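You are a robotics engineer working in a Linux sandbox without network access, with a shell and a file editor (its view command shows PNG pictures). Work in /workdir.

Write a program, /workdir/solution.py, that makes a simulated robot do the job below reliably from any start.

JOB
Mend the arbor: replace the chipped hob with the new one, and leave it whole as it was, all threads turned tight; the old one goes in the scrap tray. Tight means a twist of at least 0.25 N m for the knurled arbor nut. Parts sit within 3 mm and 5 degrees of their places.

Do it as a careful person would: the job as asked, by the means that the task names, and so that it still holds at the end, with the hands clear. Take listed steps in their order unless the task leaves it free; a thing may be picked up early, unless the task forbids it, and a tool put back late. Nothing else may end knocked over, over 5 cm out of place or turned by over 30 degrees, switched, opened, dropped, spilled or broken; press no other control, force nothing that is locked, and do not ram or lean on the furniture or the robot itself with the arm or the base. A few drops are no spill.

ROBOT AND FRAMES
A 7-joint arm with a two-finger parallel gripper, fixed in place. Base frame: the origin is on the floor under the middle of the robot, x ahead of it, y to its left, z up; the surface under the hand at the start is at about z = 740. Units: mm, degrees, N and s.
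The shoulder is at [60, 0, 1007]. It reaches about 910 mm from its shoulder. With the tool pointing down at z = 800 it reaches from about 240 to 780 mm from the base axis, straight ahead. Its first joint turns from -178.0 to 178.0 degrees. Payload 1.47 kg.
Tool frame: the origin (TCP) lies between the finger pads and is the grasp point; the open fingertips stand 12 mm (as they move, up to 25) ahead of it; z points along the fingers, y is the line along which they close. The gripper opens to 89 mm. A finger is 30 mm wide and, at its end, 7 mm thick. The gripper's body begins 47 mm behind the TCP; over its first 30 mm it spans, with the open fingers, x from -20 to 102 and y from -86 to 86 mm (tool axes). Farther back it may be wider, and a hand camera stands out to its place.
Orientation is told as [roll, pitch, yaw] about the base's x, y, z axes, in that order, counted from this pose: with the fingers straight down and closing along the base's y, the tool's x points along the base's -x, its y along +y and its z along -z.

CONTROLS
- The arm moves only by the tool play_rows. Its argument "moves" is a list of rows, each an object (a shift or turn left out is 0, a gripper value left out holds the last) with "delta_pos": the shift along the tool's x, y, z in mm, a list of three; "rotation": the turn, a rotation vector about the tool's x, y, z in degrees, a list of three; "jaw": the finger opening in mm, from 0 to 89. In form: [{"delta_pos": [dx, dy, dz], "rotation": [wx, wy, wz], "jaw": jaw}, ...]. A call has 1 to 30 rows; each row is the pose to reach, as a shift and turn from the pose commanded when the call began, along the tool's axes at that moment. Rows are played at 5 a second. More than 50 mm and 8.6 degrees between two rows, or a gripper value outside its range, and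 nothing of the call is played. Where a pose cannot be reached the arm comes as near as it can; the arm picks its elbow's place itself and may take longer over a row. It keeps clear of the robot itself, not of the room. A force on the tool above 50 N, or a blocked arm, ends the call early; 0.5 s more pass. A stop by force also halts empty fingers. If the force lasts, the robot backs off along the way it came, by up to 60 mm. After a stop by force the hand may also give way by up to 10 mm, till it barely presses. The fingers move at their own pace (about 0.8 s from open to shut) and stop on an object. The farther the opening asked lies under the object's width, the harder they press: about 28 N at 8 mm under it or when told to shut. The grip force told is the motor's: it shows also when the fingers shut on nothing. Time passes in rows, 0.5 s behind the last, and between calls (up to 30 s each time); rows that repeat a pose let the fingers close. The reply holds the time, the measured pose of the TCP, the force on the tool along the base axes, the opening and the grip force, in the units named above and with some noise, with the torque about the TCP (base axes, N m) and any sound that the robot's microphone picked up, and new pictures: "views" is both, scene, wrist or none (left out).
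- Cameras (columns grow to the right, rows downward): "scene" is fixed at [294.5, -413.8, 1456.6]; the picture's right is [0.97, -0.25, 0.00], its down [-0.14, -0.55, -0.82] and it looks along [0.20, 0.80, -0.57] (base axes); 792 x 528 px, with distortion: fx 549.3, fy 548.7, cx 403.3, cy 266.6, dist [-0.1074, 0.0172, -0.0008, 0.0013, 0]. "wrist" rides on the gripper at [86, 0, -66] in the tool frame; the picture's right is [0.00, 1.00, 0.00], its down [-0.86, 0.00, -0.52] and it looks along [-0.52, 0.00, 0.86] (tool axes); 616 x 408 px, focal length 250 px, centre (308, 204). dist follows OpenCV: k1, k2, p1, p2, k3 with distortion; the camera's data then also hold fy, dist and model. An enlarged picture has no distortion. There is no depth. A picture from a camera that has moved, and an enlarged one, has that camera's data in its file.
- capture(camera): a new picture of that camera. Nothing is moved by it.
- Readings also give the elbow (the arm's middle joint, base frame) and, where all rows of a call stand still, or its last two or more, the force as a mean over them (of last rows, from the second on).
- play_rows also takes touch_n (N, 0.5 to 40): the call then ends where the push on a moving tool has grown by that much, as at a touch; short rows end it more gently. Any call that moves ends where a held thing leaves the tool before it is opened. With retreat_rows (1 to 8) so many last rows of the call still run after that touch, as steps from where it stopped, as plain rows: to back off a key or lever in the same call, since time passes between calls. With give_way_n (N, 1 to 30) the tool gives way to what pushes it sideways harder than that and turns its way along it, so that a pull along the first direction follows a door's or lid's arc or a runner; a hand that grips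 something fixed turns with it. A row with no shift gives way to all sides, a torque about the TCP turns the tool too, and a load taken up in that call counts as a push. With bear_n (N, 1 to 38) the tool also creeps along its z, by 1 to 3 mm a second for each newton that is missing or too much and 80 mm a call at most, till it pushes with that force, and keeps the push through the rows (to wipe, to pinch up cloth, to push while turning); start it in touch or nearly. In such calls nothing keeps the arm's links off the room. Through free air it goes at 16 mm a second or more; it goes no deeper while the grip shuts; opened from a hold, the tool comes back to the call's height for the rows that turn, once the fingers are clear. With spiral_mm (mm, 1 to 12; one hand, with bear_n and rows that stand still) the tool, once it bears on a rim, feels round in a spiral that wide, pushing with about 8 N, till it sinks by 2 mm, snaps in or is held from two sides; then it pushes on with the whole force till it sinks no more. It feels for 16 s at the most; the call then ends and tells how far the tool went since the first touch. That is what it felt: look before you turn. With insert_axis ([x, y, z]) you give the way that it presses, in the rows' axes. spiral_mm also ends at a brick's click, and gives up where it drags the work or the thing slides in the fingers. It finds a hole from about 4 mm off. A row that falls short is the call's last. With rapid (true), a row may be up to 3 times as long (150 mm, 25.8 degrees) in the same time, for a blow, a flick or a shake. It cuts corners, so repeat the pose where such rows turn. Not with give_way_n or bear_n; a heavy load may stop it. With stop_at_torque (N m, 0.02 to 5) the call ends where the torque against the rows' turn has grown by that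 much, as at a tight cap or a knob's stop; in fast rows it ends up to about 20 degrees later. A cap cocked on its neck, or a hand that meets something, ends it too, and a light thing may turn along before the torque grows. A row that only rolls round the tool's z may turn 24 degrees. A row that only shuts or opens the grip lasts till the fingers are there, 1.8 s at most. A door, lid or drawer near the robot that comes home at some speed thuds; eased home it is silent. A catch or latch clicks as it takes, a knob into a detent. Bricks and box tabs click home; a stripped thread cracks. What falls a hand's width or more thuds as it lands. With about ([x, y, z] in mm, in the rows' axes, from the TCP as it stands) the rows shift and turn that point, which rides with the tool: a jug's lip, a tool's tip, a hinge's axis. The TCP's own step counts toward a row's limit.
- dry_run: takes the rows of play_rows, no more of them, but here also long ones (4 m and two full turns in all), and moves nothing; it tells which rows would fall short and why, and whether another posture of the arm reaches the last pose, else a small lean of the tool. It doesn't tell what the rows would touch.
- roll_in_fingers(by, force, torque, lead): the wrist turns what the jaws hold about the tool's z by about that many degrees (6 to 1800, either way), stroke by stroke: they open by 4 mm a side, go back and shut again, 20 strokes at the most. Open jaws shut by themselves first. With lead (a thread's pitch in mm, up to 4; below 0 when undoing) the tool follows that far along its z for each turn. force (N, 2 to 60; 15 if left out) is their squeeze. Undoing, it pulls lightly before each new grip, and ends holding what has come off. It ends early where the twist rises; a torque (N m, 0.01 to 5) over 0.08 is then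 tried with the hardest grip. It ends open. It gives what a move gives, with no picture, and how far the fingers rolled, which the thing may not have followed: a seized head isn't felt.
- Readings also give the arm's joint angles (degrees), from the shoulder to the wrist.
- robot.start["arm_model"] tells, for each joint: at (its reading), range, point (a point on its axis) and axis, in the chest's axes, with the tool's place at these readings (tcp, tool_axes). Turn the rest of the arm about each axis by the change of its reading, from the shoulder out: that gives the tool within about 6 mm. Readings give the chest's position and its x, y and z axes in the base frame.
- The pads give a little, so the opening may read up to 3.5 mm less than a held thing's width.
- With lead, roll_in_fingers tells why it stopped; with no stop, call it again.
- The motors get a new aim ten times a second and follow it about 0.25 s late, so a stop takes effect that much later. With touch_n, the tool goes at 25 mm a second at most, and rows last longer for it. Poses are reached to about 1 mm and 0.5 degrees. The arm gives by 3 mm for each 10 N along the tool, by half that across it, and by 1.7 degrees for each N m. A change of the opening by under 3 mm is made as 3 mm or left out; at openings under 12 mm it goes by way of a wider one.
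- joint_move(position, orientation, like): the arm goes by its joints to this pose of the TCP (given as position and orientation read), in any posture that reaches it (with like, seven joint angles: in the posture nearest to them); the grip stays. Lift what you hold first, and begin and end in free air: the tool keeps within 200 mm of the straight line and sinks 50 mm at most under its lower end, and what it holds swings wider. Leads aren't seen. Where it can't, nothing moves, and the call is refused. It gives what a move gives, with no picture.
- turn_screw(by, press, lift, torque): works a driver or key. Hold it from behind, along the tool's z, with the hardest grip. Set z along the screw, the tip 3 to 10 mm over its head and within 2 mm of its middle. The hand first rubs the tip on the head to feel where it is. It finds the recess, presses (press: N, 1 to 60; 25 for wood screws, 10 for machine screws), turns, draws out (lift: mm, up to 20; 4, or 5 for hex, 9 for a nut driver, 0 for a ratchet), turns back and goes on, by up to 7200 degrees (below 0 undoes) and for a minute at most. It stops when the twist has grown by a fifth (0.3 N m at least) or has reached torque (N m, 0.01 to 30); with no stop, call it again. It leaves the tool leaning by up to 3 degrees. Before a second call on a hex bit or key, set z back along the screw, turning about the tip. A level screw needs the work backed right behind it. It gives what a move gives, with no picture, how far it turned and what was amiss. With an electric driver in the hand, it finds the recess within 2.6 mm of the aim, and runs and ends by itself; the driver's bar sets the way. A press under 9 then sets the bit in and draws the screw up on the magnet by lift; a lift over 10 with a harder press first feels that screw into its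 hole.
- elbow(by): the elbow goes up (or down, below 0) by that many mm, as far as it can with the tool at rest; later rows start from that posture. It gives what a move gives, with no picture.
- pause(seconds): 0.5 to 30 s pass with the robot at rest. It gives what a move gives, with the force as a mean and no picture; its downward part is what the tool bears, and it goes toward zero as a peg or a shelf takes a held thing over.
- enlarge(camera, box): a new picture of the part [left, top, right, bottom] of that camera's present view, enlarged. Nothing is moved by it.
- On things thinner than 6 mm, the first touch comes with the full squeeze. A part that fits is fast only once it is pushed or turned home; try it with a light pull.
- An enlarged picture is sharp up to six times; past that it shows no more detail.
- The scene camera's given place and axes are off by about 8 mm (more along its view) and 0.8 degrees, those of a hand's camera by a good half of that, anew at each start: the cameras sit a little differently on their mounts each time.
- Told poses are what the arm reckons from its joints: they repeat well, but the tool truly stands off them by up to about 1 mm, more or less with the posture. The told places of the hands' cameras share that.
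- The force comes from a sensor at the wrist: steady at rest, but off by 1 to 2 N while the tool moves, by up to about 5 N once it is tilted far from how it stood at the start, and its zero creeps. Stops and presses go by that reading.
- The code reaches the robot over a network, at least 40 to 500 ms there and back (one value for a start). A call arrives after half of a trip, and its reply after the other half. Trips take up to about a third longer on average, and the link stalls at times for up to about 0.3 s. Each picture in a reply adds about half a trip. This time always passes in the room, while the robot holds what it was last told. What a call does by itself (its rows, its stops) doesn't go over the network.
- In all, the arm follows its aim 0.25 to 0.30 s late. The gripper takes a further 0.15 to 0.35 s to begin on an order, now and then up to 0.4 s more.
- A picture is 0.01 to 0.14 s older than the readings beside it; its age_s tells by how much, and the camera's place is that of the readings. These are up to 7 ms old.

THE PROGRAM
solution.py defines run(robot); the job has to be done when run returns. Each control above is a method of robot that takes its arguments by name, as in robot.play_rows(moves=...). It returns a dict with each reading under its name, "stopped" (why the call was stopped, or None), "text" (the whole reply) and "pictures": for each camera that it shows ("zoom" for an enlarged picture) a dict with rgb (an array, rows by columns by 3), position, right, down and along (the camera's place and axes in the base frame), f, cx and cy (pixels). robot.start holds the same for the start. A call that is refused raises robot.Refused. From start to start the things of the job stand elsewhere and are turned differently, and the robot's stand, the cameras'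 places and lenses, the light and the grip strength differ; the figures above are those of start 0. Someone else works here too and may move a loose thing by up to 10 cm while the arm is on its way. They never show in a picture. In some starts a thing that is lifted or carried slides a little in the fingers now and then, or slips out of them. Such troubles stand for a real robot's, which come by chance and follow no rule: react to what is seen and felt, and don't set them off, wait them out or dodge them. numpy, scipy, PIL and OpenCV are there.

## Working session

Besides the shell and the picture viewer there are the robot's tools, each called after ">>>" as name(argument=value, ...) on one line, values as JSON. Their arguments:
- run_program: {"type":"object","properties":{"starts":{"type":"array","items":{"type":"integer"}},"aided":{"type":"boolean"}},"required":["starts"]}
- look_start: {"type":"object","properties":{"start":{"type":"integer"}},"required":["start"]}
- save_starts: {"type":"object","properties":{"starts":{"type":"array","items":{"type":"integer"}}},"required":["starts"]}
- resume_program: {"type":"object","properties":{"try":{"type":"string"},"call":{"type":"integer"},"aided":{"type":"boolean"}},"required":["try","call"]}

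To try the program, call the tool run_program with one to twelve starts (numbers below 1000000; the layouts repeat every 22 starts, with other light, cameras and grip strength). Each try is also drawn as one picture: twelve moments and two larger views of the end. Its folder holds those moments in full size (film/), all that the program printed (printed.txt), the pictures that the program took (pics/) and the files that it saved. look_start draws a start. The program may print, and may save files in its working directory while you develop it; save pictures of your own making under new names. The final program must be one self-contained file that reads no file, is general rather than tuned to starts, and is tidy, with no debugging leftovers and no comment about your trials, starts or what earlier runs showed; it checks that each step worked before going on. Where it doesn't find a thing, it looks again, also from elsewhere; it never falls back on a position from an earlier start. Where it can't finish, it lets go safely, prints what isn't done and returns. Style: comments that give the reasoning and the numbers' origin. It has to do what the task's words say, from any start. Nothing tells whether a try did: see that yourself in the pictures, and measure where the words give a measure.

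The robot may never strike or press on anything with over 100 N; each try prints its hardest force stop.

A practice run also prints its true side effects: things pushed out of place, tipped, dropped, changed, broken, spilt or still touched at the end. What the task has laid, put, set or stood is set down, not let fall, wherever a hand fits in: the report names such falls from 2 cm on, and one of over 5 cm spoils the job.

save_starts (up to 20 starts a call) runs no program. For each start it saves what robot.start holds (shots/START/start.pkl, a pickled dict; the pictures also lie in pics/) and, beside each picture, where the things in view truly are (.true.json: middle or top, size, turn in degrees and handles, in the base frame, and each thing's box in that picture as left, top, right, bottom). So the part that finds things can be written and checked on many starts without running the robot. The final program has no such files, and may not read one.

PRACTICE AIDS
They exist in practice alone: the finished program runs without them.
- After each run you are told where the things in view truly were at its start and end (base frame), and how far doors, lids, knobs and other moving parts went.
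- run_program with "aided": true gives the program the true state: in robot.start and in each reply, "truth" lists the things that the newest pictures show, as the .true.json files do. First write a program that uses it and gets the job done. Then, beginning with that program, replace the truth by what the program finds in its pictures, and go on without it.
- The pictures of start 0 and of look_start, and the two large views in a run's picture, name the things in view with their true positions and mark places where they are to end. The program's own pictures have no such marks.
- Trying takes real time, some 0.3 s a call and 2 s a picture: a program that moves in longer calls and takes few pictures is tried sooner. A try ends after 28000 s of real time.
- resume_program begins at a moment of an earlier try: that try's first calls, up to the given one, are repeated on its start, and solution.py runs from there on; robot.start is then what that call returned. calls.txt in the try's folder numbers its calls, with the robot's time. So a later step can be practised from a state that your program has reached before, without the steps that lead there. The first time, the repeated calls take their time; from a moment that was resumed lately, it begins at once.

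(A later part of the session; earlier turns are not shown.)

>>> run_program(starts=[32,38,39,40,41,42,43,44,45,46], aided=true)

```text
start 32: the program ran to its end; ended at 1841 s after 1134 calls; force stops 0; side effects: none; picture: runs/019_start32/film.png
truly, at the start (base frame, mm): milling arbor middle [609.0, 66.0, 838.0], turned -95.0 degrees; short spacing ring middle [609.0, 66.0, 812.0], turned 175.0 degrees; hob middle [654.0, 380.0, 772.0], turned 118.0 degrees; long spacing ring middle [609.0, 66.0, 869.0], turned 175.0 degrees; running bush middle [609.0, 66.0, 895.0], turned 175.0 degrees; medium spacing ring middle [609.0, 66.0, 918.0], turned 175.0 degrees; knurled arbor nut middle [609.0, 66.0, 936.0], turned -95.0 degrees; chipped hob middle [609.0, 66.0, 838.0], turned 175.0 degrees; scrap tray top [702.0, -142.0, 744.0], turned -83.0 degrees; urethane spring middle [516.0, -84.0, 770.0], turned -108.0 degrees
truly, at the end (base frame, mm): milling arbor middle [609.0, 66.0, 838.0], turned -95.0 degrees; short spacing ring middle [609.0, 66.0, 812.0], turned 177.0 degrees; hob middle [609.0, 66.0, 838.0], turned 175.0 degrees; long spacing ring middle [609.0, 66.0, 869.0], turned 175.0 degrees; running bush middle [609.0, 66.0, 895.0], turned 175.0 degrees; medium spacing ring middle [609.0, 66.0, 918.0], turned 176.0 degrees; knurled arbor nut middle [609.0, 66.0, 936.0], turned -154.0 degrees; chipped hob middle [706.0, -141.0, 764.0], turned 168.0 degrees; scrap tray top [712.0, -139.0, 744.0], turned -81.0 degrees; urethane spring middle [516.0, -84.0, 770.0], turned -108.0 degrees; scrap tray middle [712.0, -139.0, 755.0], turned -81.0 degrees; arbor parts board middle [708.0, 325.0, 746.0], turned -95.0 degrees
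medium ring: (practice: laid against the tray); looking again
bush: (practice: laid against the tray); looking again
long ring: (practice: laid against the tray); looking again
long ring: something is in the fingers' way; looking again
long ring: it slipped out of the fingers; looking again
new hob: (practice: laid against the tray); looking again
new hob: it slipped out of the fingers; looking again
new hob: the arm fell short; looking again
new hob: the arm fell short; looking again
The arbor is whole again with the new hob, and the old one is in the scrap tray.

start 38: the program ran to its end; ended at 1377 s after 920 calls; force stops 0; side effects: none; picture: runs/019_start38/film.png
truly, at the start (base frame, mm): milling arbor middle [639.0, 284.0, 838.0], turned -31.0 degrees; short spacing ring middle [639.0, 284.0, 812.0], turned -121.0 degrees; hob middle [410.0, 363.0, 772.0], turned -108.0 degrees; long spacing ring middle [639.0, 284.0, 869.0], turned -121.0 degrees; running bush middle [639.0, 284.0, 895.0], turned -121.0 degrees; medium spacing ring middle [639.0, 284.0, 918.0], turned -121.0 degrees; knurled arbor nut middle [639.0, 284.0, 936.0], turned -31.0 degrees; chipped hob middle [639.0, 284.0, 838.0], turned -121.0 degrees; scrap tray top [761.0, 75.0, 744.0], turned -87.0 degrees
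truly, at the end (base frame, mm): milling arbor middle [639.0, 284.0, 838.0], turned -31.0 degrees; short spacing ring middle [639.0, 285.0, 812.0], turned -120.0 degrees; hob middle [639.0, 284.0, 838.0], turned -120.0 degrees; long spacing ring middle [639.0, 284.0, 869.0], turned -120.0 degrees; running bush middle [639.0, 284.0, 895.0], turned -120.0 degrees; medium spacing ring middle [639.0, 284.0, 918.0], turned -120.0 degrees; knurled arbor nut middle [639.0, 284.0, 936.0], turned 55.0 degrees; chipped hob middle [766.0, 75.0, 764.0], turned -138.0 degrees; scrap tray top [767.0, 82.0, 744.0], turned -88.0 degrees; urethane spring middle [583.0, 70.0, 770.0], turned -64.0 degrees; arbor parts board middle [459.0, 471.0, 746.0], turned -42.0 degrees
truly, parts that move: brown postal box left side turns from 90 (shut) to 0 (open) degrees: 0 at the start, 0 to 0 on the way, 0 at the end; brown postal box left front ear turns from 90 (shut) to 0 (open) degrees: 0 at the start, 0 to 0 on the way, 0 at the end
nut: (practice: laid against the tray); looking again
nut: the fingers missed it; looking again
medium ring: (practice: laid against the tray); looking again
bush: (practice: laid against the tray); looking again
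long ring: (practice: laid against the tray); looking again
new hob: it slipped out of the fingers; looking again
new hob: the arm fell short; looking again
The arbor is whole again with the new hob, and the old one is in the scrap tray.

start 39: the program ran to its end; ended at 2354 s after 1411 calls; force stops 0; side effects: none; picture: runs/019_start39/film.png
truly, at the start (base frame, mm): milling arbor middle [567.0, 423.0, 838.0], turned -71.0 degrees; short spacing ring middle [567.0, 423.0, 812.0], turned -161.0 degrees; hob middle [319.0, 492.0, 763.0], turned 70.0 degrees; long spacing ring middle [567.0, 423.0, 869.0], turned -161.0 degrees; running bush middle [567.0, 423.0, 895.0], turned -161.0 degrees; medium spacing ring middle [567.0, 423.0, 918.0], turned -161.0 degrees; knurled arbor nut middle [567.0, 423.0, 936.0], turned -71.0 degrees; chipped hob middle [567.0, 423.0, 838.0], turned -161.0 degrees; scrap tray top [748.0, 269.0, 744.0], turned -39.0 degrees
truly, at the end (base frame, mm): milling arbor middle [567.0, 423.0, 838.0], turned -71.0 degrees; short spacing ring middle [567.0, 423.0, 812.0], turned -161.0 degrees; hob middle [567.0, 423.0, 838.0], turned -161.0 degrees; long spacing ring middle [567.0, 423.0, 869.0], turned -161.0 degrees; running bush middle [567.0, 423.0, 895.0], turned -160.0 degrees; medium spacing ring middle [567.0, 423.0, 918.0], turned -162.0 degrees; knurled arbor nut middle [567.0, 423.0, 936.0], turned -114.0 degrees; chipped hob middle [748.0, 269.0, 764.0], turned 168.0 degrees; scrap tray top [749.0, 272.0, 744.0], turned -41.0 degrees; urethane spring middle [531.0, 250.0, 770.0], turned -74.0 degrees
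truly, parts that move: brown postal box left side turns from 90 (shut) to 0 (open) degrees: 0 at the start, 0 to 0 on the way, 0 at the end; brown postal box left front ear turns from 90 (shut) to 0 (open) degrees: 0 at the start, 0 to 0 on the way, 0 at the end; brown postal box left back ear turns from 90 (shut) to 0 (open) degrees: 0 at the start, 0 to 0 on the way, 0 at the end
nut: (practice: laid against the tray); looking again
nut: something is in the fingers' way; looking again
medium ring: (practice: laid against the tray); looking again
bush: (practice: laid against the tray); looking again
long ring: (practice: laid against the tray); looking again
new hob: (practice: laid against the tray); looking again
The arbor is whole again with the new hob, and the old one is in the scrap tray.

start 40: the program ran to its end; ended at 1041 s after 667 calls; force stops 0; side effects: arbor bush on the floor; picture: runs/019_start40/film.png
truly, at the start (base frame, mm): milling arbor middle [569.0, 208.0, 838.0], turned -73.0 degrees; short spacing ring middle [569.0, 208.0, 812.0], turned -163.0 degrees; hob middle [622.0, 393.0, 772.0], turned -72.0 degrees; long spacing ring middle [569.0, 208.0, 869.0], turned -163.0 degrees; running bush middle [569.0, 208.0, 895.0], turned -163.0 degrees; medium spacing ring middle [569.0, 208.0, 918.0], turned -163.0 degrees; knurled arbor nut middle [569.0, 208.0, 936.0], turned -73.0 degrees; chipped hob middle [569.0, 208.0, 838.0], turned -163.0 degrees; scrap tray top [568.0, 0.0, 744.0], turned -82.0 degrees
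truly, at the end (base frame, mm): milling arbor middle [569.0, 208.0, 838.0], turned -73.0 degrees; short spacing ring middle [569.0, 208.0, 812.0], turned -163.0 degrees; hob middle [622.0, 393.0, 772.0], turned -72.0 degrees; long spacing ring middle [569.0, 208.0, 869.0], turned -163.0 degrees; medium spacing ring middle [445.0, -20.0, 748.0], turned 169.0 degrees; knurled arbor nut middle [400.0, 140.0, 750.0], turned -37.0 degrees; chipped hob middle [569.0, 208.0, 838.0], turned -163.0 degrees; scrap tray top [567.0, 2.0, 744.0], turned -82.0 degrees; urethane spring middle [414.0, 63.0, 770.0], turned -104.0 degrees; arbor parts board middle [577.0, 474.0, 746.0], turned -79.0 degrees
truly, parts that move: brown postal box left lid wing turns from 90 (shut) to 0 (open) degrees: 0 at the start, 0 to 0 on the way, 0 at the end; brown postal box left back ear turns from 90 (shut) to 0 (open) degrees: 0 at the start, 0 to 0 on the way, 0 at the end; brown postal box left side turns from 90 (shut) to 0 (open) degrees: 0 at the start, 0 to 0 on the way, 0 at the end; brown postal box lid turns from 90 (shut) to 0 (open) degrees: 0 at the start, 0 to 0 on the way, 0 at the end; brown postal box lid flap turns from 90 (shut) to 0 (open) degrees: 0 at the start, 0 to 0 on the way, 0 at the end; brown postal box left front ear turns from 90 (shut) to 0 (open) degrees: 0 at the start, 0 to 0 on the way, 0 at the end; brown postal box inner wall turns from 90 (shut) to 0 (open) degrees: 0 at the start, 0 to 0 on the way, 0 at the end; brown postal box wall top turns from 90 (shut) to 0 (open) degrees: 0 at the start, 0 to 0 on the way, 0 at the end
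nut: (practice: laid against the tray); looking again
bush: (practice: laid against the tray); looking again
Stopped: the bush was not found.
Not done: remove the bush, remove the long ring, remove the chipped hob, refit the new hob, refit the long ring, refit the bush, refit the medium ring, refit the nut

start 41: the program ran to its end; ended at 1165 s after 801 calls; force stops 0; side effects: none; picture: runs/019_start41/film.png
truly, at the start (base frame, mm): milling arbor middle [670.0, 122.0, 838.0], turned -117.0 degrees; short spacing ring middle [670.0, 122.0, 812.0], turned 153.0 degrees; hob middle [441.0, 303.0, 763.0], turned -42.0 degrees; long spacing ring middle [670.0, 122.0, 869.0], turned 153.0 degrees; running bush middle [670.0, 122.0, 895.0], turned 153.0 degrees; medium spacing ring middle [670.0, 122.0, 918.0], turned 153.0 degrees; knurled arbor nut middle [670.0, 122.0, 936.0], turned -117.0 degrees; chipped hob middle [670.0, 122.0, 838.0], turned 153.0 degrees; scrap tray top [648.0, -109.0, 744.0], turned -79.0 degrees; urethane spring middle [478.0, -16.0, 770.0], turned -99.0 degrees
truly, at the end (base frame, mm): milling arbor middle [670.0, 122.0, 838.0], turned -117.0 degrees; short spacing ring middle [670.0, 122.0, 812.0], turned 153.0 degrees; hob middle [441.0, 303.0, 763.0], turned -42.0 degrees; long spacing ring middle [670.0, 122.0, 869.0], turned 153.0 degrees; running bush middle [670.0, 122.0, 895.0], turned 153.0 degrees; medium spacing ring middle [596.0, -210.0, 758.0], turned 35.0 degrees; knurled arbor nut middle [532.0, 248.0, 750.0], turned 141.0 degrees; chipped hob middle [670.0, 122.0, 838.0], turned 153.0 degrees; scrap tray top [648.0, -107.0, 744.0], turned -80.0 degrees; arbor parts board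 middle [608.0, 406.0, 746.0], turned -101.0 degrees
truly, parts that move: brown postal box left back ear turns from 90 (shut) to 0 (open) degrees: 0 at the start, 0 to 0 on the way, 0 at the end; brown postal box left side turns from 90 (shut) to 0 (open) degrees: 0 at the start, 0 to 0 on the way, 0 at the end; brown postal box left lid wing turns from 90 (shut) to 0 (open) degrees: 0 at the start, 0 to 0 on the way, 0 at the end; brown postal box left front ear turns from 90 (shut) to 0 (open) degrees: 0 at the start, 0 to 0 on the way, 0 at the end; brown postal box lid turns from 90 (shut) to 0 (open) degrees: 0 at the start, 0 to 0 on the way, 0 at the end
nut: (practice: laid against the tray); looking again
medium ring: (practice: laid against the tray); looking again
medium ring: something is in the fingers' way; looking again
Stopped: the medium ring was not found.
Not done: remove the medium ring, remove the bush, remove the long ring, remove the chipped hob, refit the new hob, refit the long ring, refit the bush, refit the medium ring, refit the nut

start 42: the program ran to its end; ended at 1238 s after 768 calls; force stops 0; side effects: none; picture: runs/019_start42/film.png
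truly, at the start (base frame, mm): milling arbor middle [565.0, 459.0, 838.0], turned -39.0 degrees; short spacing ring middle [565.0, 460.0, 812.0], turned -129.0 degrees; hob middle [238.0, 517.0, 772.0], turned 51.0 degrees; long spacing ring middle [565.0, 460.0, 869.0], turned -129.0 degrees; running bush middle [565.0, 460.0, 895.0], turned -129.0 degrees; medium spacing ring middle [565.0, 460.0, 918.0], turned -129.0 degrees; knurled arbor nut middle [565.0, 459.0, 936.0], turned -39.0 degrees; chipped hob middle [565.0, 459.0, 838.0], turned -129.0 degrees; scrap tray top [676.0, 292.0, 744.0], turned -48.0 degrees
truly, at the end (base frame, mm): milling arbor middle [565.0, 459.0, 838.0], turned -39.0 degrees; short spacing ring middle [565.0, 460.0, 812.0], turned -129.0 degrees; hob middle [564.0, 460.0, 838.0], turned -130.0 degrees; long spacing ring middle [565.0, 460.0, 869.0], turned -129.0 degrees; running bush middle [565.0, 460.0, 895.0], turned -131.0 degrees; medium spacing ring middle [565.0, 460.0, 918.0], turned -131.0 degrees; knurled arbor nut middle [565.0, 459.0, 936.0], turned -104.0 degrees; chipped hob middle [683.0, 294.0, 764.0], turned -157.0 degrees; scrap tray top [681.0, 297.0, 744.0], turned -46.0 degrees; urethane spring middle [507.0, 243.0, 770.0], turned -59.0 degrees; scrap tray middle [681.0, 297.0, 755.0], turned -46.0 degrees
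truly, parts that move: brown postal box left side turns from 90 (shut) to 0 (open) degrees: 0 at the start, 0 to 0 on the way, 0 at the end; brown postal box left back ear turns from 90 (shut) to 0 (open) degrees: 0 at the start, 0 to 0 on the way, 0 at the end; brown postal box left front ear turns from 90 (shut) to 0 (open) degrees: 0 at the start, 0 to 0 on the way, 0 at the end
nut: (practice: laid against the tray); looking again
medium ring: (practice: laid against the tray); looking again
long ring: (practice: laid against the tray); looking again
medium ring: it slipped out of the fingers; looking again
medium ring: it slipped out of the fingers; looking again
The arbor is whole again with the new hob, and the old one is in the scrap tray.

start 43: the program ran to its end; ended at 1066 s after 719 calls; force stops 0; side effects: none; picture: runs/019_start43/film.png
truly, at the start (base frame, mm): milling arbor middle [344.0, 451.0, 838.0], turned -61.0 degrees; short spacing ring middle [344.0, 451.0, 812.0], turned -151.0 degrees; hob middle [177.0, 590.0, 772.0], turned 69.0 degrees; long spacing ring middle [344.0, 451.0, 869.0], turned -151.0 degrees; running bush middle [344.0, 451.0, 895.0], turned -151.0 degrees; medium spacing ring middle [344.0, 451.0, 918.0], turned -151.0 degrees; knurled arbor nut middle [344.0, 451.0, 936.0], turned -61.0 degrees; chipped hob middle [344.0, 451.0, 838.0], turned -151.0 degrees; scrap tray top [595.0, 412.0, 744.0], turned -53.0 degrees; urethane spring middle [433.0, 313.0, 770.0], turned -52.0 degrees
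truly, at the end (base frame, mm): milling arbor middle [344.0, 451.0, 838.0], turned -61.0 degrees; short spacing ring middle [343.0, 451.0, 812.0], turned -151.0 degrees; hob middle [344.0, 451.0, 838.0], turned -152.0 degrees; long spacing ring middle [344.0, 451.0, 869.0], turned -152.0 degrees; running bush middle [344.0, 451.0, 895.0], turned -151.0 degrees; medium spacing ring middle [344.0, 451.0, 918.0], turned -152.0 degrees; knurled arbor nut middle [344.0, 451.0, 936.0], turned -95.0 degrees; chipped hob middle [599.0, 413.0, 764.0], turned 180.0 degrees; scrap tray top [593.0, 415.0, 744.0], turned -52.0 degrees; urethane spring middle [433.0, 313.0, 770.0], turned -52.0 degrees; arbor parts board middle [211.0, 682.0, 746.0], turned -34.0 degrees
truly, parts that move: brown postal box left back ear turns from 90 (shut) to 0 (open) degrees: 0 at the start, 0 to 0 on the way, 0 at the end; brown postal box left side turns from 90 (shut) to 0 (open) degrees: 0 at the start, 0 to 0 on the way, 0 at the end; brown postal box left lid wing turns from 90 (shut) to 0 (open) degrees: 0 at the start, 0 to 0 on the way, 0 at the end
nut: (practice: laid against the tray); looking again
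nut: the fingers missed it; looking again
medium ring: (practice: laid against the tray); looking again
bush: (practice: laid against the tray); looking again
The arbor is whole again with the new hob, and the old one is in the scrap tray.

start 44: the program ran to its end; ended at 1015 s after 662 calls; force stops 0; side effects: none; picture: runs/019_start44/film.png
truly, at the start (base frame, mm): milling arbor middle [616.0, 318.0, 838.0], turned -99.0 degrees; short spacing ring middle [616.0, 318.0, 812.0], turned 171.0 degrees; hob middle [449.0, 509.0, 772.0], turned -128.0 degrees; long spacing ring middle [616.0, 318.0, 869.0], turned 171.0 degrees; running bush middle [616.0, 318.0, 895.0], turned 171.0 degrees; medium spacing ring middle [616.0, 318.0, 918.0], turned 171.0 degrees; knurled arbor nut middle [616.0, 318.0, 936.0], turned -99.0 degrees; chipped hob middle [616.0, 318.0, 838.0], turned 171.0 degrees; scrap tray top [593.0, 90.0, 744.0], turned -67.0 degrees; urethane spring middle [425.0, 162.0, 770.0], turned -97.0 degrees
truly, at the end (base frame, mm): milling arbor middle [616.0, 318.0, 838.0], turned -99.0 degrees; short spacing ring middle [616.0, 318.0, 812.0], turned 171.0 degrees; hob middle [616.0, 318.0, 838.0], turned 171.0 degrees; long spacing ring middle [616.0, 318.0, 869.0], turned 171.0 degrees; running bush middle [616.0, 318.0, 895.0], turned 171.0 degrees; medium spacing ring middle [616.0, 318.0, 918.0], turned 171.0 degrees; knurled arbor nut middle [616.0, 318.0, 936.0], turned -170.0 degrees; chipped hob middle [595.0, 91.0, 764.0], turned 157.0 degrees; scrap tray top [593.0, 90.0, 744.0], turned -67.0 degrees; urethane spring middle [425.0, 162.0, 770.0], turned -97.0 degrees; scrap tray middle [593.0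, 90.0, 755.0], turned -67.0 degrees
truly, parts that move: brown postal box left lid wing turns from 90 (shut) to 0 (open) degrees: 0 at the start, 0 to 0 on the way, 0 at the end; brown postal box left back ear turns from 90 (shut) to 0 (open) degrees: 0 at the start, 0 to 0 on the way, 0 at the end; brown postal box left front ear turns from 90 (shut) to 0 (open) degrees: 0 at the start, 0 to 0 on the way, 0 at the end; brown postal box left side turns from 90 (shut) to 0 (open) degrees: 0 at the start, 0 to 0 on the way, 0 at the end; brown postal box inner wall turns from 90 (shut) to 0 (open) degrees: 0 at the start, 0 to 0 on the way, 0 at the end; brown postal box wall top turns from 90 (shut) to 0 (open) degrees: 0 at the start, 0 to 0 on the way, 0 at the end; brown postal box front wall turns from 90 (shut) to 0 (open) degrees: -0 at the start, -0 to -0 on the way, -0 at the end
medium ring: (practice: laid against the tray); looking again
new hob: (practice: laid against the tray); looking again
new hob: something is in the fingers' way; looking again
The arbor is whole again with the new hob, and the old one is in the scrap tray.

start 45: the program ran to its end; ended at 1024 s after 661 calls; force stops 0; side effects: none; picture: runs/019_start45/film.png
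truly, at the start (base frame, mm): milling arbor middle [617.0, -236.0, 838.0], turned -81.0 degrees; short spacing ring middle [618.0, -236.0, 812.0], turned -171.0 degrees; hob middle [629.0, -46.0, 772.0], turned -33.0 degrees; long spacing ring middle [618.0, -236.0, 869.0], turned -171.0 degrees; running bush middle [618.0, -236.0, 895.0], turned -171.0 degrees; medium spacing ring middle [618.0, -236.0, 918.0], turned -171.0 degrees; knurled arbor nut middle [617.0, -236.0, 936.0], turned -81.0 degrees; chipped hob middle [617.0, -236.0, 838.0], turned -171.0 degrees; scrap tray top [564.0, -451.0, 744.0], turned -104.0 degrees; urethane spring middle [414.0, -342.0, 770.0], turned -110.0 degrees
truly, at the end (base frame, mm): milling arbor middle [618.0, -236.0, 838.0], turned -81.0 degrees; short spacing ring middle [618.0, -236.0, 812.0], turned -171.0 degrees; hob middle [618.0, -236.0, 838.0], turned -170.0 degrees; long spacing ring middle [618.0, -236.0, 869.0], turned -170.0 degrees; running bush middle [618.0, -236.0, 895.0], turned -171.0 degrees; medium spacing ring middle [618.0, -236.0, 918.0], turned -173.0 degrees; knurled arbor nut middle [618.0, -236.0, 936.0], turned -130.0 degrees; chipped hob middle [567.0, -457.0, 764.0], turned 172.0 degrees; scrap tray top [566.0, -451.0, 744.0], turned -105.0 degrees; urethane spring middle [405.0, -318.0, 770.0], turned -126.0 degrees; arbor parts board middle [638.0, 21.0, 746.0], turned -100.0 degrees; scrap tray middle [566.0, -451.0, 755.0], turned -105.0 degrees; arbor leaflet middle [883.0, -225.0, 873.0], turned -97.0 degrees
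nut: (practice: laid against the tray); looking again
medium ring: (practice: laid against the tray); looking again
bush: (practice: laid against the tray); looking again
long ring: (practice: laid against the tray); looking again
The arbor is whole again with the new hob, and the old one is in the scrap tray.

start 46: the program ran to its end; ended at 853 s after 587 calls; force stops 0; side effects: arbor long on the floor; picture: runs/019_start46/film.png
truly, at the start (base frame, mm): milling arbor middle [378.0, -574.0, 838.0], turned -140.0 degrees; short spacing ring middle [379.0, -575.0, 812.0], turned 130.0 degrees; hob middle [308.0, -418.0, 760.0], turned -166.0 degrees; long spacing ring middle [379.0, -575.0, 869.0], turned 130.0 degrees; running bush middle [379.0, -575.0, 895.0], turned 130.0 degrees; medium spacing ring middle [379.0, -575.0, 918.0], turned 130.0 degrees; knurled arbor nut middle [378.0, -574.0, 936.0], turned -140.0 degrees; chipped hob middle [378.0, -574.0, 838.0], turned 130.0 degrees; scrap tray top [241.0, -726.0, 744.0], turned -150.0 degrees
truly, at the end (base frame, mm): milling arbor middle [378.0, -574.0, 838.0], turned -140.0 degrees; short spacing ring middle [379.0, -575.0, 812.0], turned 130.0 degrees; hob middle [308.0, -418.0, 760.0], turned -166.0 degrees; long spacing ring middle [-1397.0, -307.0, 18.0], turned -83.0 degrees; running bush middle [85.0, -500.0, 755.0], turned 101.0 degrees; medium spacing ring middle [317.0, -327.0, 748.0], turned 25.0 degrees; knurled arbor nut middle [385.0, -384.0, 750.0], turned -99.0 degrees; chipped hob middle [378.0, -574.0, 838.0], turned 130.0 degrees; scrap tray top [242.0, -729.0, 744.0], turned -150.0 degrees; urethane spring middle [144.0, -550.0, 770.0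], turned -143.0 degrees; scrap tray middle [242.0, -729.0, 755.0], turned -150.0 degrees
nut: (practice: laid against the tray); looking again
medium ring: (practice: laid against the tray); looking again
long ring: it slipped out of the fingers; looking again
Stopped: the long ring was not found.
Not done: remove the long ring, remove the chipped hob, refit the new hob, refit the long ring, refit the bush, refit the medium ring, refit the nut
```

```bash
cd /workdir; ls; ls runs | tail -30; wc -l src/*; cat dev/build.sh
```

```text
dev
keep
list.py
list2.py
pics
runs
shots
solution.py
src
src_014
start0
017_start18
017_start19
017_start20
017_start21
017_start24
017_start25
017_start26
017_start27
018_start18
018_start24
018_start28
018_start29
018_start30
018_start31
018_start32
018_start33
018_start34
018_start35
018_start36
018_start37
019_start32
019_start38
019_start39
019_start40
019_start41
019_start42
019_start43
019_start44
019_start45
019_start46
  175 src/a_head.py
  236 src/b_vision.py
  148 src/c_colour.py
  244 src/d_arm.py
  388 src/e_scout.py
  428 src/f_job.py
 1619 total
#!/bin/bash
cd /workdir
cat src/[a-z]_*.py > solution.py
[ "$1" = final ] || cat dev/shim.py >> solution.py
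python3 -c "import ast;ast.parse(open('solution.py').read())" && python3 -m pyflakes solution.py 2>/dev/null; wc -l solution.py
```

```bash
cd /workdir; cat src/a_head.py src/b_vision.py
```

```text
"""Replace the chipped hob of the milling arbor.

From the top, the arbor carries a knurled nut, a medium ring, a bush, a long ring, the hob
and a short ring that can stay. All but the nut have a keyway for the shaft's long key.
The parts are taken off and parked on bare bench, the hobs are changed, and the stack is
rebuilt and screwed tight. Everything is located with the hand camera just before it is
touched, and every part is measured again in the fingers, where it may have slid.

Units are mm, degrees and N, in the base frame unless a comment says otherwise.
"""
from dataclasses import dataclass, field, replace

import cv2
import numpy as np
from scipy.optimize import least_squares
from scipy.spatial.transform import Rotation

# ---------------------------------------------------------------- the work

TABLE = 740.0                # bench top, from the robot's description
CLUTTER = TABLE + 65         # over all loose things on the bench; the tallest is 60 high

# Sizes of the arbor and its parts, as measured with the hand camera and by touch.
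BASE_TOP = TABLE + 15        # the blue foot plate, 170 x 130
SHAFT_TOP = TABLE + 196      # end of the thread, 20 across with a 1 mm chamfer
KEY_TOP = TABLE + 174        # rounded end of the key, 5.8 wide, out to radius 13.8
CHAMFER = 0.6                # on the rims and bores of all parts
PITCH = 1.5                  # right-hand thread; the nut engages by about 7 mm
TRAY_FLOOR, TRAY_RIM = TABLE + 4, TABLE + 30    # the red tray, 150 x 130
LEAFLET_TOP = TABLE + 300    # the instructions on their stand, behind the arbor


@dataclass(frozen=True)
class Part:
    """A ring-shaped part. Its frame lies in the middle of its top face, x to the keyway."""
    name: str
    width: float = field(compare=False)     # between the jaws, as it is usually held
    face: float              # radius of the turned rim (for a hob: of its hub)
    bore: float              # radius of the bore
    height: float
    seat: float              # height of its underside on the arbor
    hold: float              # height of the pads' middle over its underside
    mantle: float = 0        # how far down from the top it is a plain cylinder
    teeth: int = 0
    keyed: bool = True

    def middle(self, pose):
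        return pose @ (-self.height / 2 * UP)

    def end_for_end(self, pose):
        """The part where it is, but with its frame in the other face."""
        return pose @ Pose(-self.height * UP, turn([180, 0, 0]))

    def depth(self, axis):
        """How far under its middle it reaches when its axis points that way."""
        return self.height / 2 * abs(axis[2]) + self.face * norm(axis * FLAT)

    def foot(self, pose):
        return self.middle(pose) - self.depth(pose.axes[:, 2]) * UP

    @property
    def grip_directions(self):
        """A hob has flats for the pads only across opposite teeth, which begin at its keyway."""
        return range(0, 360, 360 // self.teeth if self.teeth else 8)


# The fingertips reach 19 mm past the pads' middle, so a hold of 21 keeps them off whatever
# the part stands on. The long ring is held higher: it sits so deep on the shaft that the
# palm would else meet the shaft's end.
NUT = Part("nut", 38, 19, 10.3, 20, TABLE + 186, 21, mantle=17, keyed=False)
MEDIUM_RING = Part("medium ring", 36, 18, 11.1, 16, TABLE + 170, 21.5, mantle=16)
BUSH = Part("bush", 48, 24, 11.1, 30, TABLE + 140, 24, mantle=30)
LONG_RING = Part("long ring", 36, 18, 11.1, 22, TABLE + 118, 30.5, mantle=22)
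OLD_HOB = Part("chipped hob", 53, 18, 11.1, 40, TABLE + 78, 30, teeth=10)
NEW_HOB = Part("new hob", 53, 18, 11.1, 40, TABLE + 78, 30, teeth=10)
COLLAR = replace(NUT, face=17, mantle=3.6)      # the nut as it looks from below
SPACERS = (MEDIUM_RING, BUSH, LONG_RING)        # from the top down

# The hob sits too deep for a grip from above. With the hand tilted by this much, the
# shaft passes between the palm and the camera.
HOB_TILT = 48.0


class Failure(Exception):
    """A step did not work and no remedy is left."""


class Mishap(Failure):
    """A step went wrong in a way that a new look and another try may mend."""


# ---------------------------------------------------------------- geometry

UP = np.array([0.0, 0.0, 1.0])
FLAT = np.array([1.0, 1.0, 0.0])
TOOL_DOWN = np.diag([-1.0, 1.0, -1.0])          # the tool's axes at orientation 0, 0, 0


def norm(v):
    return np.linalg.norm(v, axis=-1)


def wrap(angle):
    return (angle + 180) % 360 - 180


def turn(vector):
    """Matrix of a rotation vector."""
    return Rotation.from_rotvec(vector, degrees=True).as_matrix()


def turn_vector(matrix):
    return Rotation.from_matrix(matrix).as_rotvec(degrees=True)


def yaw(angle):
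    return turn(UP * angle)


def heading(angle):
    return yaw(angle)[:, 0]


def azimuth(v):
    return np.degrees(np.arctan2(v[1], v[0]))


def at_height(point, z):
    return np.array([point[0], point[1], z], float)


def hand_axes(direction, tilt=0.0):
    """Tool axes with the camera on the side of `direction` and the fingers tilted that way."""
    return yaw(direction) @ turn([0, -tilt, 0]) @ yaw(180) @ TOOL_DOWN


def grid(*axes):
    """All combinations of the given values, one to a row."""
    return np.stack(np.meshgrid(*axes, indexing="ij"), -1).reshape(-1, len(axes))


def span(half, step):
    count = int(np.ceil(half / step))
    return np.arange(-count, count + 1) * step


class Pose:
    """A place and a set of axes."""

    def __init__(self, p, axes=np.eye(3)):
        self.p, self.axes = np.array(p, float), axes

    def __matmul__(self, other):
        if isinstance(other, Pose):
            return Pose(self @ other.p, self.axes @ other.axes)
        return self.p + np.asarray(other, float) @ self.axes.T

    def inverse(self):
        return Pose(-self.p @ self.axes, self.axes.T)

    def shifted(self, by):
        return Pose(self.p + by, self.axes)

    def at(self, z):
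        return Pose(at_height(self.p, z), self.axes)

    def turned(self, vector, about):
        rotation = turn(vector)
        return Pose(about + rotation @ (self.p - about), rotation @ self.axes)

    @property
    def lean(self):
        return np.degrees(np.arccos(np.clip(self.axes[2, 2], -1, 1)))


# ---------------------------------------------------------------- pictures

def doubled_slopes(image):
    """Squared slopes with doubled angles, so that dark-light and light-dark agree; and their size."""
    gx, gy = cv2.Sobel(image, -1, 1, 0) / 8, cv2.Sobel(image, -1, 0, 1) / 8
    xx, yy, xy = (gx * gx).mean(2), (gy * gy).mean(2), (gx * gy).mean(2)
    return np.dstack([xx - yy, 2 * xy]), xx + yy


class Picture:
    """A picture with its camera. `mount` corrects the told camera pose, in its own axes."""

    def __init__(self, data, mount=Pose([0, 0, 0])):
        self.told = Pose(data["position"], np.stack([data[k] for k in ("right", "down", "along")], 1))
        self.camera = self.told @ mount
        self.focal = np.array([data["f"], data.get("fy", data["f"])])
        self.centre = np.array([data["cx"], data["cy"]])
        self.distortion = data.get("dist")
        self.size = np.array(data["rgb"].shape[1::-1])
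        # Logarithms make an edge in shadow count as much as one in full light.
        self.log = np.log(cv2.GaussianBlur(data["rgb"].astype(np.float32), (0, 0), 0.7) + 10)
        self.edge_maps = {}

    def project(self, points):
        local = (points - self.camera.p) @ self.camera.axes
        xy = local[..., :2] / np.maximum(local[..., 2:], 1e-3)
        if self.distortion is not None:         # radial terms only; the others are tiny
            r2 = np.minimum((xy ** 2).sum(-1, keepdims=True), 1.5)
            xy = xy * (1 + self.distortion[0] * r2 + self.distortion[1] * r2 ** 2)
        return self.centre + self.focal * xy

    def sample(self, image, points, outside=0):
        """Values of an image of this picture's size at a 2-D array of points in space."""
        pixels = np.clip(self.project(points), -9, 9999).astype(np.float32)
        return cv2.remap(image, pixels, None, cv2.INTER_LINEAR, borderValue=[outside] * 3)

    def pixel_size(self, point):
        return ((point - self.camera.p) @ self.camera.axes[:, 2]) / self.focal[0]

    def edge_map(self, blur):
        """Edge directions, each edge scaled to a crest of about 1. Steps of under 8 % fade out."""
        blur = round(max(blur, 0.6), 1)
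        if blur not in self.edge_maps:
            edges, strength = doubled_slopes(cv2.GaussianBlur(self.log, (0, 0), blur))
            window = np.ones((2 * int(1.5 * blur + 1) + 1,) * 2, np.uint8)
            crest = cv2.dilate(strength, window) + (0.08 / (2.5 * np.hypot(blur, 1))) ** 2
            self.edge_maps[blur] = (edges / crest[..., None]).astype(np.float32)
        return self.edge_maps[blur]

    def normals(self, points, tangents):
        """Unit normals, in the picture, of curves in space."""
        along = self.project(points + 0.1 * tangents) - self.project(points)
        return along[..., ::-1] * [1, -1] / np.maximum(norm(along), 1e-9)[..., None]

    def match(self, curves, axes, places, blur):
        """How well the curves lie on edges (0 to 1) with their origin at each of the places."""
        points, tangents = curves[:, 0] @ axes.T, curves[:, 1] @ axes.T
        middle = places.mean(0)
        nx, ny = self.normals(middle + points, tangents).T
        wanted = np.stack([nx * nx - ny * ny, 2 * nx * ny], 1) / len(points)
        edges = self.edge_map(blur / self.pixel_size(middle))
        return np.concatenate([
            np.tensordot(self.sample(edges, chunk[:, None] + points), wanted, 2)
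            for chunk in np.array_split(places, len(places) // 5000 + 1)])

    def nearest_edges(self, curves, pose, reach):
        """For each curve point the edge near it: its pixel, and its normal times a weight."""
        points, tangents = pose @ curves[:, 0], curves[:, 1] @ pose.axes.T
        across = np.cross(tangents, pose.axes[:, 2])
        steps = span(reach + 0.5, 0.1)
        line = points[:, None] + steps[:, None] * across[:, None]
        profile = sum(self.sample(self.log, line + side * tangents[:, None]) for side in (-0.4, 0, 0.4)) / 3
        slope = norm(profile[:, 4:] - profile[:, :-4])
        before, here, after, steps = slope[:, :-2], slope[:, 1:-1], slope[:, 2:], steps[3:-3]
        merit = ((here >= before) & (here > after)) * np.minimum(here, 0.3) * np.exp(-0.5 * (steps / reach) ** 2)
        best = np.arange(len(points)), merit.argmax(1)
        bend = np.minimum(before[best] - 2 * here[best] + after[best], -1e-6)
        offset = steps[best[1]] + np.clip(0.05 * (before[best] - after[best]) / bend, -0.05, 0.05)
        pixels = self.project(points + offset[:, None] * across)
        weight = np.minimum(merit[best] / 0.12, 1) * ((pixels > 12) & (pixels < self.size - 12)).all(1)
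        return pixels, self.normals(points, tangents) * self.pixel_size(pose.p), weight


# Curves are arrays of (point, tangent) in the frame of a part.

def circle(radius, z=0.0, count=60):
    angle = (np.arange(count) + 0.5) * 2 * np.pi / count
    outward = np.stack([np.cos(angle), np.sin(angle), 0 * angle], 1)
    return np.stack([radius * outward + z * UP, np.cross(UP, outward)], 1)


def arc(radius, towards, half_angle):
    """The part of a chamfered rim that lies within that angle of a direction."""
    curves = circle(radius, -CHAMFER / 2, 120)
    return curves[curves[:, 0] @ towards > radius * np.cos(np.radians(half_angle))]


def notch(inner, outer, half_width, z=0.0):
    """The two flanks and the end of a keyway or key."""
    flanks = [[[x, y, z], [1, 0, 0]] for x in np.linspace(inner, outer - 0.4, 6) for y in (-half_width, half_width)]
    end = [[[outer, y, z], [0, 1, 0]] for y in np.linspace(-0.8, 0.8, 6) * half_width]
    return np.array(flanks + end, float)


KEYWAY = notch(11.6, 14.3, 3.1)
KEY = notch(11.6, 13.8, 2.9, KEY_TOP - 2 - SHAFT_TOP)       # widest 2 mm under its tip
SHAFT_END = np.concatenate([circle(9), circle(10, -1)])
# Seen from above, a tooth's back falls off counter-clockwise from its cutting edge.
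TEETH = np.concatenate([np.array([[[28 - 0.31 * y, y, -7], [-0.3, 0.95, 0]] for y in range(1, 9)]) @ yaw(angle).T
                        for angle in range(0, 360, 36)])


def face_rims(part):
    """The two rims of the top face, which show from every side."""
    return np.concatenate([circle(part.face - CHAMFER), circle(part.bore + CHAMFER)])


def visible_rims(part, eye, loose):
    """All rims that an eye at this point of the part's frame sees.

    The lower rims fix the part's lean, but only show if it is off the arbor (`loose`)."""
    def facing(curves, normal_out, normal_up):
        normal = normal_out * np.cross(curves[:, 1], UP) + normal_up * UP
        ray = eye - curves[:, 0]
        return curves[(normal * ray).sum(1) > 0.3 * norm(normal) * norm(ray)]

    rims = [face_rims(part), facing(circle(part.face, -CHAMFER), 1, 1), facing(circle(part.bore, -CHAMFER), -1, 1)]
    if loose:
        bottom = CHAMFER - part.height
        deep = circle(part.bore, bottom)
        at_mouth = deep[:, 0] + (eye - deep[:, 0]) * -bottom / max(eye[2] - bottom, 1)
        rims.append(deep[norm(at_mouth[:, :2]) < part.bore - 0.7])
        if part.mantle:
            rims.append(facing(circle(part.face, CHAMFER - part.mantle), 1, 0))
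    return np.concatenate(rims)


def best_match(pictures, curves, orientations, places, blur):
    """The best of all orientations at all places, as (pose, score)."""
    scores = np.array([np.mean([p.match(curves, axes, places, blur) for p in pictures], 0) for axes in orientations])
    i, j = np.unravel_index(scores.argmax(), scores.shape)
    return Pose(places[j], orientations[i]), scores[i, j]


def refine(pictures, curves_of, pose, freedom, axes=np.eye(3), reaches=(1.2, 0.7, 0.4, 0.3)):
    """Pull curves onto the nearest edges. Returns the pose and the share of points on edges.

    `curves_of(eye)` gives the curves seen from a point. `freedom` says how far the pose
    may well be off: three shifts and three turns along the given axes."""
    def moved(x):
        return pose.turned(axes @ x[3:], pose.p).shifted(axes @ x[:3])

    def gaps(x):
        now = moved(x)
        return np.concatenate([((p.project(now @ c[:, 0]) - pixels) * normals).sum(1)
                               for p, c, (pixels, normals, _) in zip(pictures, curves, edges)])

    x = np.zeros(6)
    for reach in reaches:
        curves = [curves_of(moved(x).inverse() @ p.camera.p) for p in pictures]
        edges = [p.nearest_edges(c, moved(x), reach) for p, c in zip(pictures, curves)]
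        weight = np.concatenate([e[2] for e in edges])
        # The arctangent keeps stray edges, such as those of shadows, from pulling hard.
        x = least_squares(lambda x: np.r_[weight * np.arctan(gaps(x) / (0.4 * reach)), 2 * x / freedom], x).x
    return moved(x), np.mean((np.abs(gaps(x)) < 0.2) & (weight > 0.3))


def fitness(pictures, curves, pose, blur):
    return best_match(pictures, curves, [pose.axes], pose.p[None], blur)[1]


def shows_rim(pictures, part, pose):
    """Whether the outer rim is there too, not the bore alone. A hub's or collar's hardly shows."""
    return part.teeth or part is COLLAR or fitness(pictures, circle(part.face - CHAMFER / 2), pose, 0.4) > 0.25


def fit_from_two_sides(pictures, part, orientations, guess, spread):
    """Pose of a part whose top face is near the guess, and the share of its rims that was seen."""
    places = guess + grid(span(spread, 0.8), span(spread, 0.8), span(6, 6))
    pose, _ = best_match(pictures[:1], face_rims(part), orientations, places, 0.6)
    # The first picture gives a line of sight, the second the place along it.
    camera = pictures[0].camera
    sight = (pose.p - camera.p) / norm(pose.p - camera.p)
    places = pose.p + grid(span(18, 0.8), span(0.8, 0.4), span(0.8, 0.4)) @ [sight, *camera.axes.T[:2]]
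    pose, _ = best_match(pictures, face_rims(part), orientations, places, 0.4)
    loose = guess[2] < NUT.seat
    return refine(pictures, lambda eye: visible_rims(part, eye, loose), pose, [2, 2, 3, 4, 4, 0.01], pose.axes)


def fit_either_end(pictures, part, orientations, guess, spread):
    """As fit_from_two_sides, and the end that was seen: a fallen nut may show its collar."""
    ends = (NUT, COLLAR) if part is NUT and guess[2] < NUT.seat else (part,)
    fits = [(*fit_from_two_sides(pictures, end, orientations, guess, spread), end) for end in ends]
    return max(fits, key=lambda fit: fit[1])


def fit_in_fingers(picture, part, hand, expected):
    """Pose of a held part, and the share of its rims that was seen.

    Between flat pads it can only slide along them and turn about the closing line."""
    def leaning(pose, half, step):
        return [turn(hand.axes[:, 1] * angle) @ pose.axes for angle in span(half, step)]

    def rims(eye):
        return visible_rims(part, eye, loose=True)

    slides = grid(span(10, 0.7), [0], span(14, 0.7)) @ hand.axes.T
    pose, _ = best_match([picture], rims(expected.inverse() @ picture.camera.p), leaning(expected, 21, 3),
                         expected.p + slides, 0.5)
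    # The distance along the line of sight shows only in the size, so it needs a finer search.
    sight = (pose.p - picture.camera.p) / norm(pose.p - picture.camera.p)
    steps = grid(span(8, 0.8), span(1, 0.25), span(0.9, 0.3))
    slides = steps @ np.array([sight, np.cross(sight, hand.axes[:, 1]), hand.axes[:, 1]])
    pose, _ = best_match([picture], rims(pose.inverse() @ picture.camera.p), leaning(pose, 6, 1.5),
                         pose.p + slides, 0.15)
    return refine([picture], rims, pose, [2, 1, 2, 0.3, 3, 0.3], hand.axes, reaches=(0.4, 0.3))


def find_notch(pictures, curves, pose, within=180):
    """Turn the pose about its z till the dark notch fits. Returns the pose and a score."""
    angles = span(within, 1.0)
    z = curves[0, 0, 2]
    probes = np.array([[[12.9, y + dy, z] for dy in (-0.4, 0, 0.4)] for y in (-4.6, -1.5, 1.5, 4.6)])
    merits = []
    for angle in angles:
        axes, merit = pose.axes @ yaw(angle), 0
        for picture in pictures:
            left, inside_left, inside_right, right = picture.sample(picture.log, pose.p + probes @ axes.T).mean(1)
            contrast = min(norm(left - inside_left), norm(right - inside_right))
            merit += picture.match(curves, axes, pose.p[None], 0.3)[0] * (0.5 + min(contrast, 0.5))
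        merits.append(merit / len(pictures))
    pose = Pose(pose.p, pose.axes @ yaw(angles[np.argmax(merits)]))
    pose, _ = refine(pictures, lambda eye: curves, pose, [1e-3] * 5 + [3], pose.axes)
    return pose, max(merits)
```

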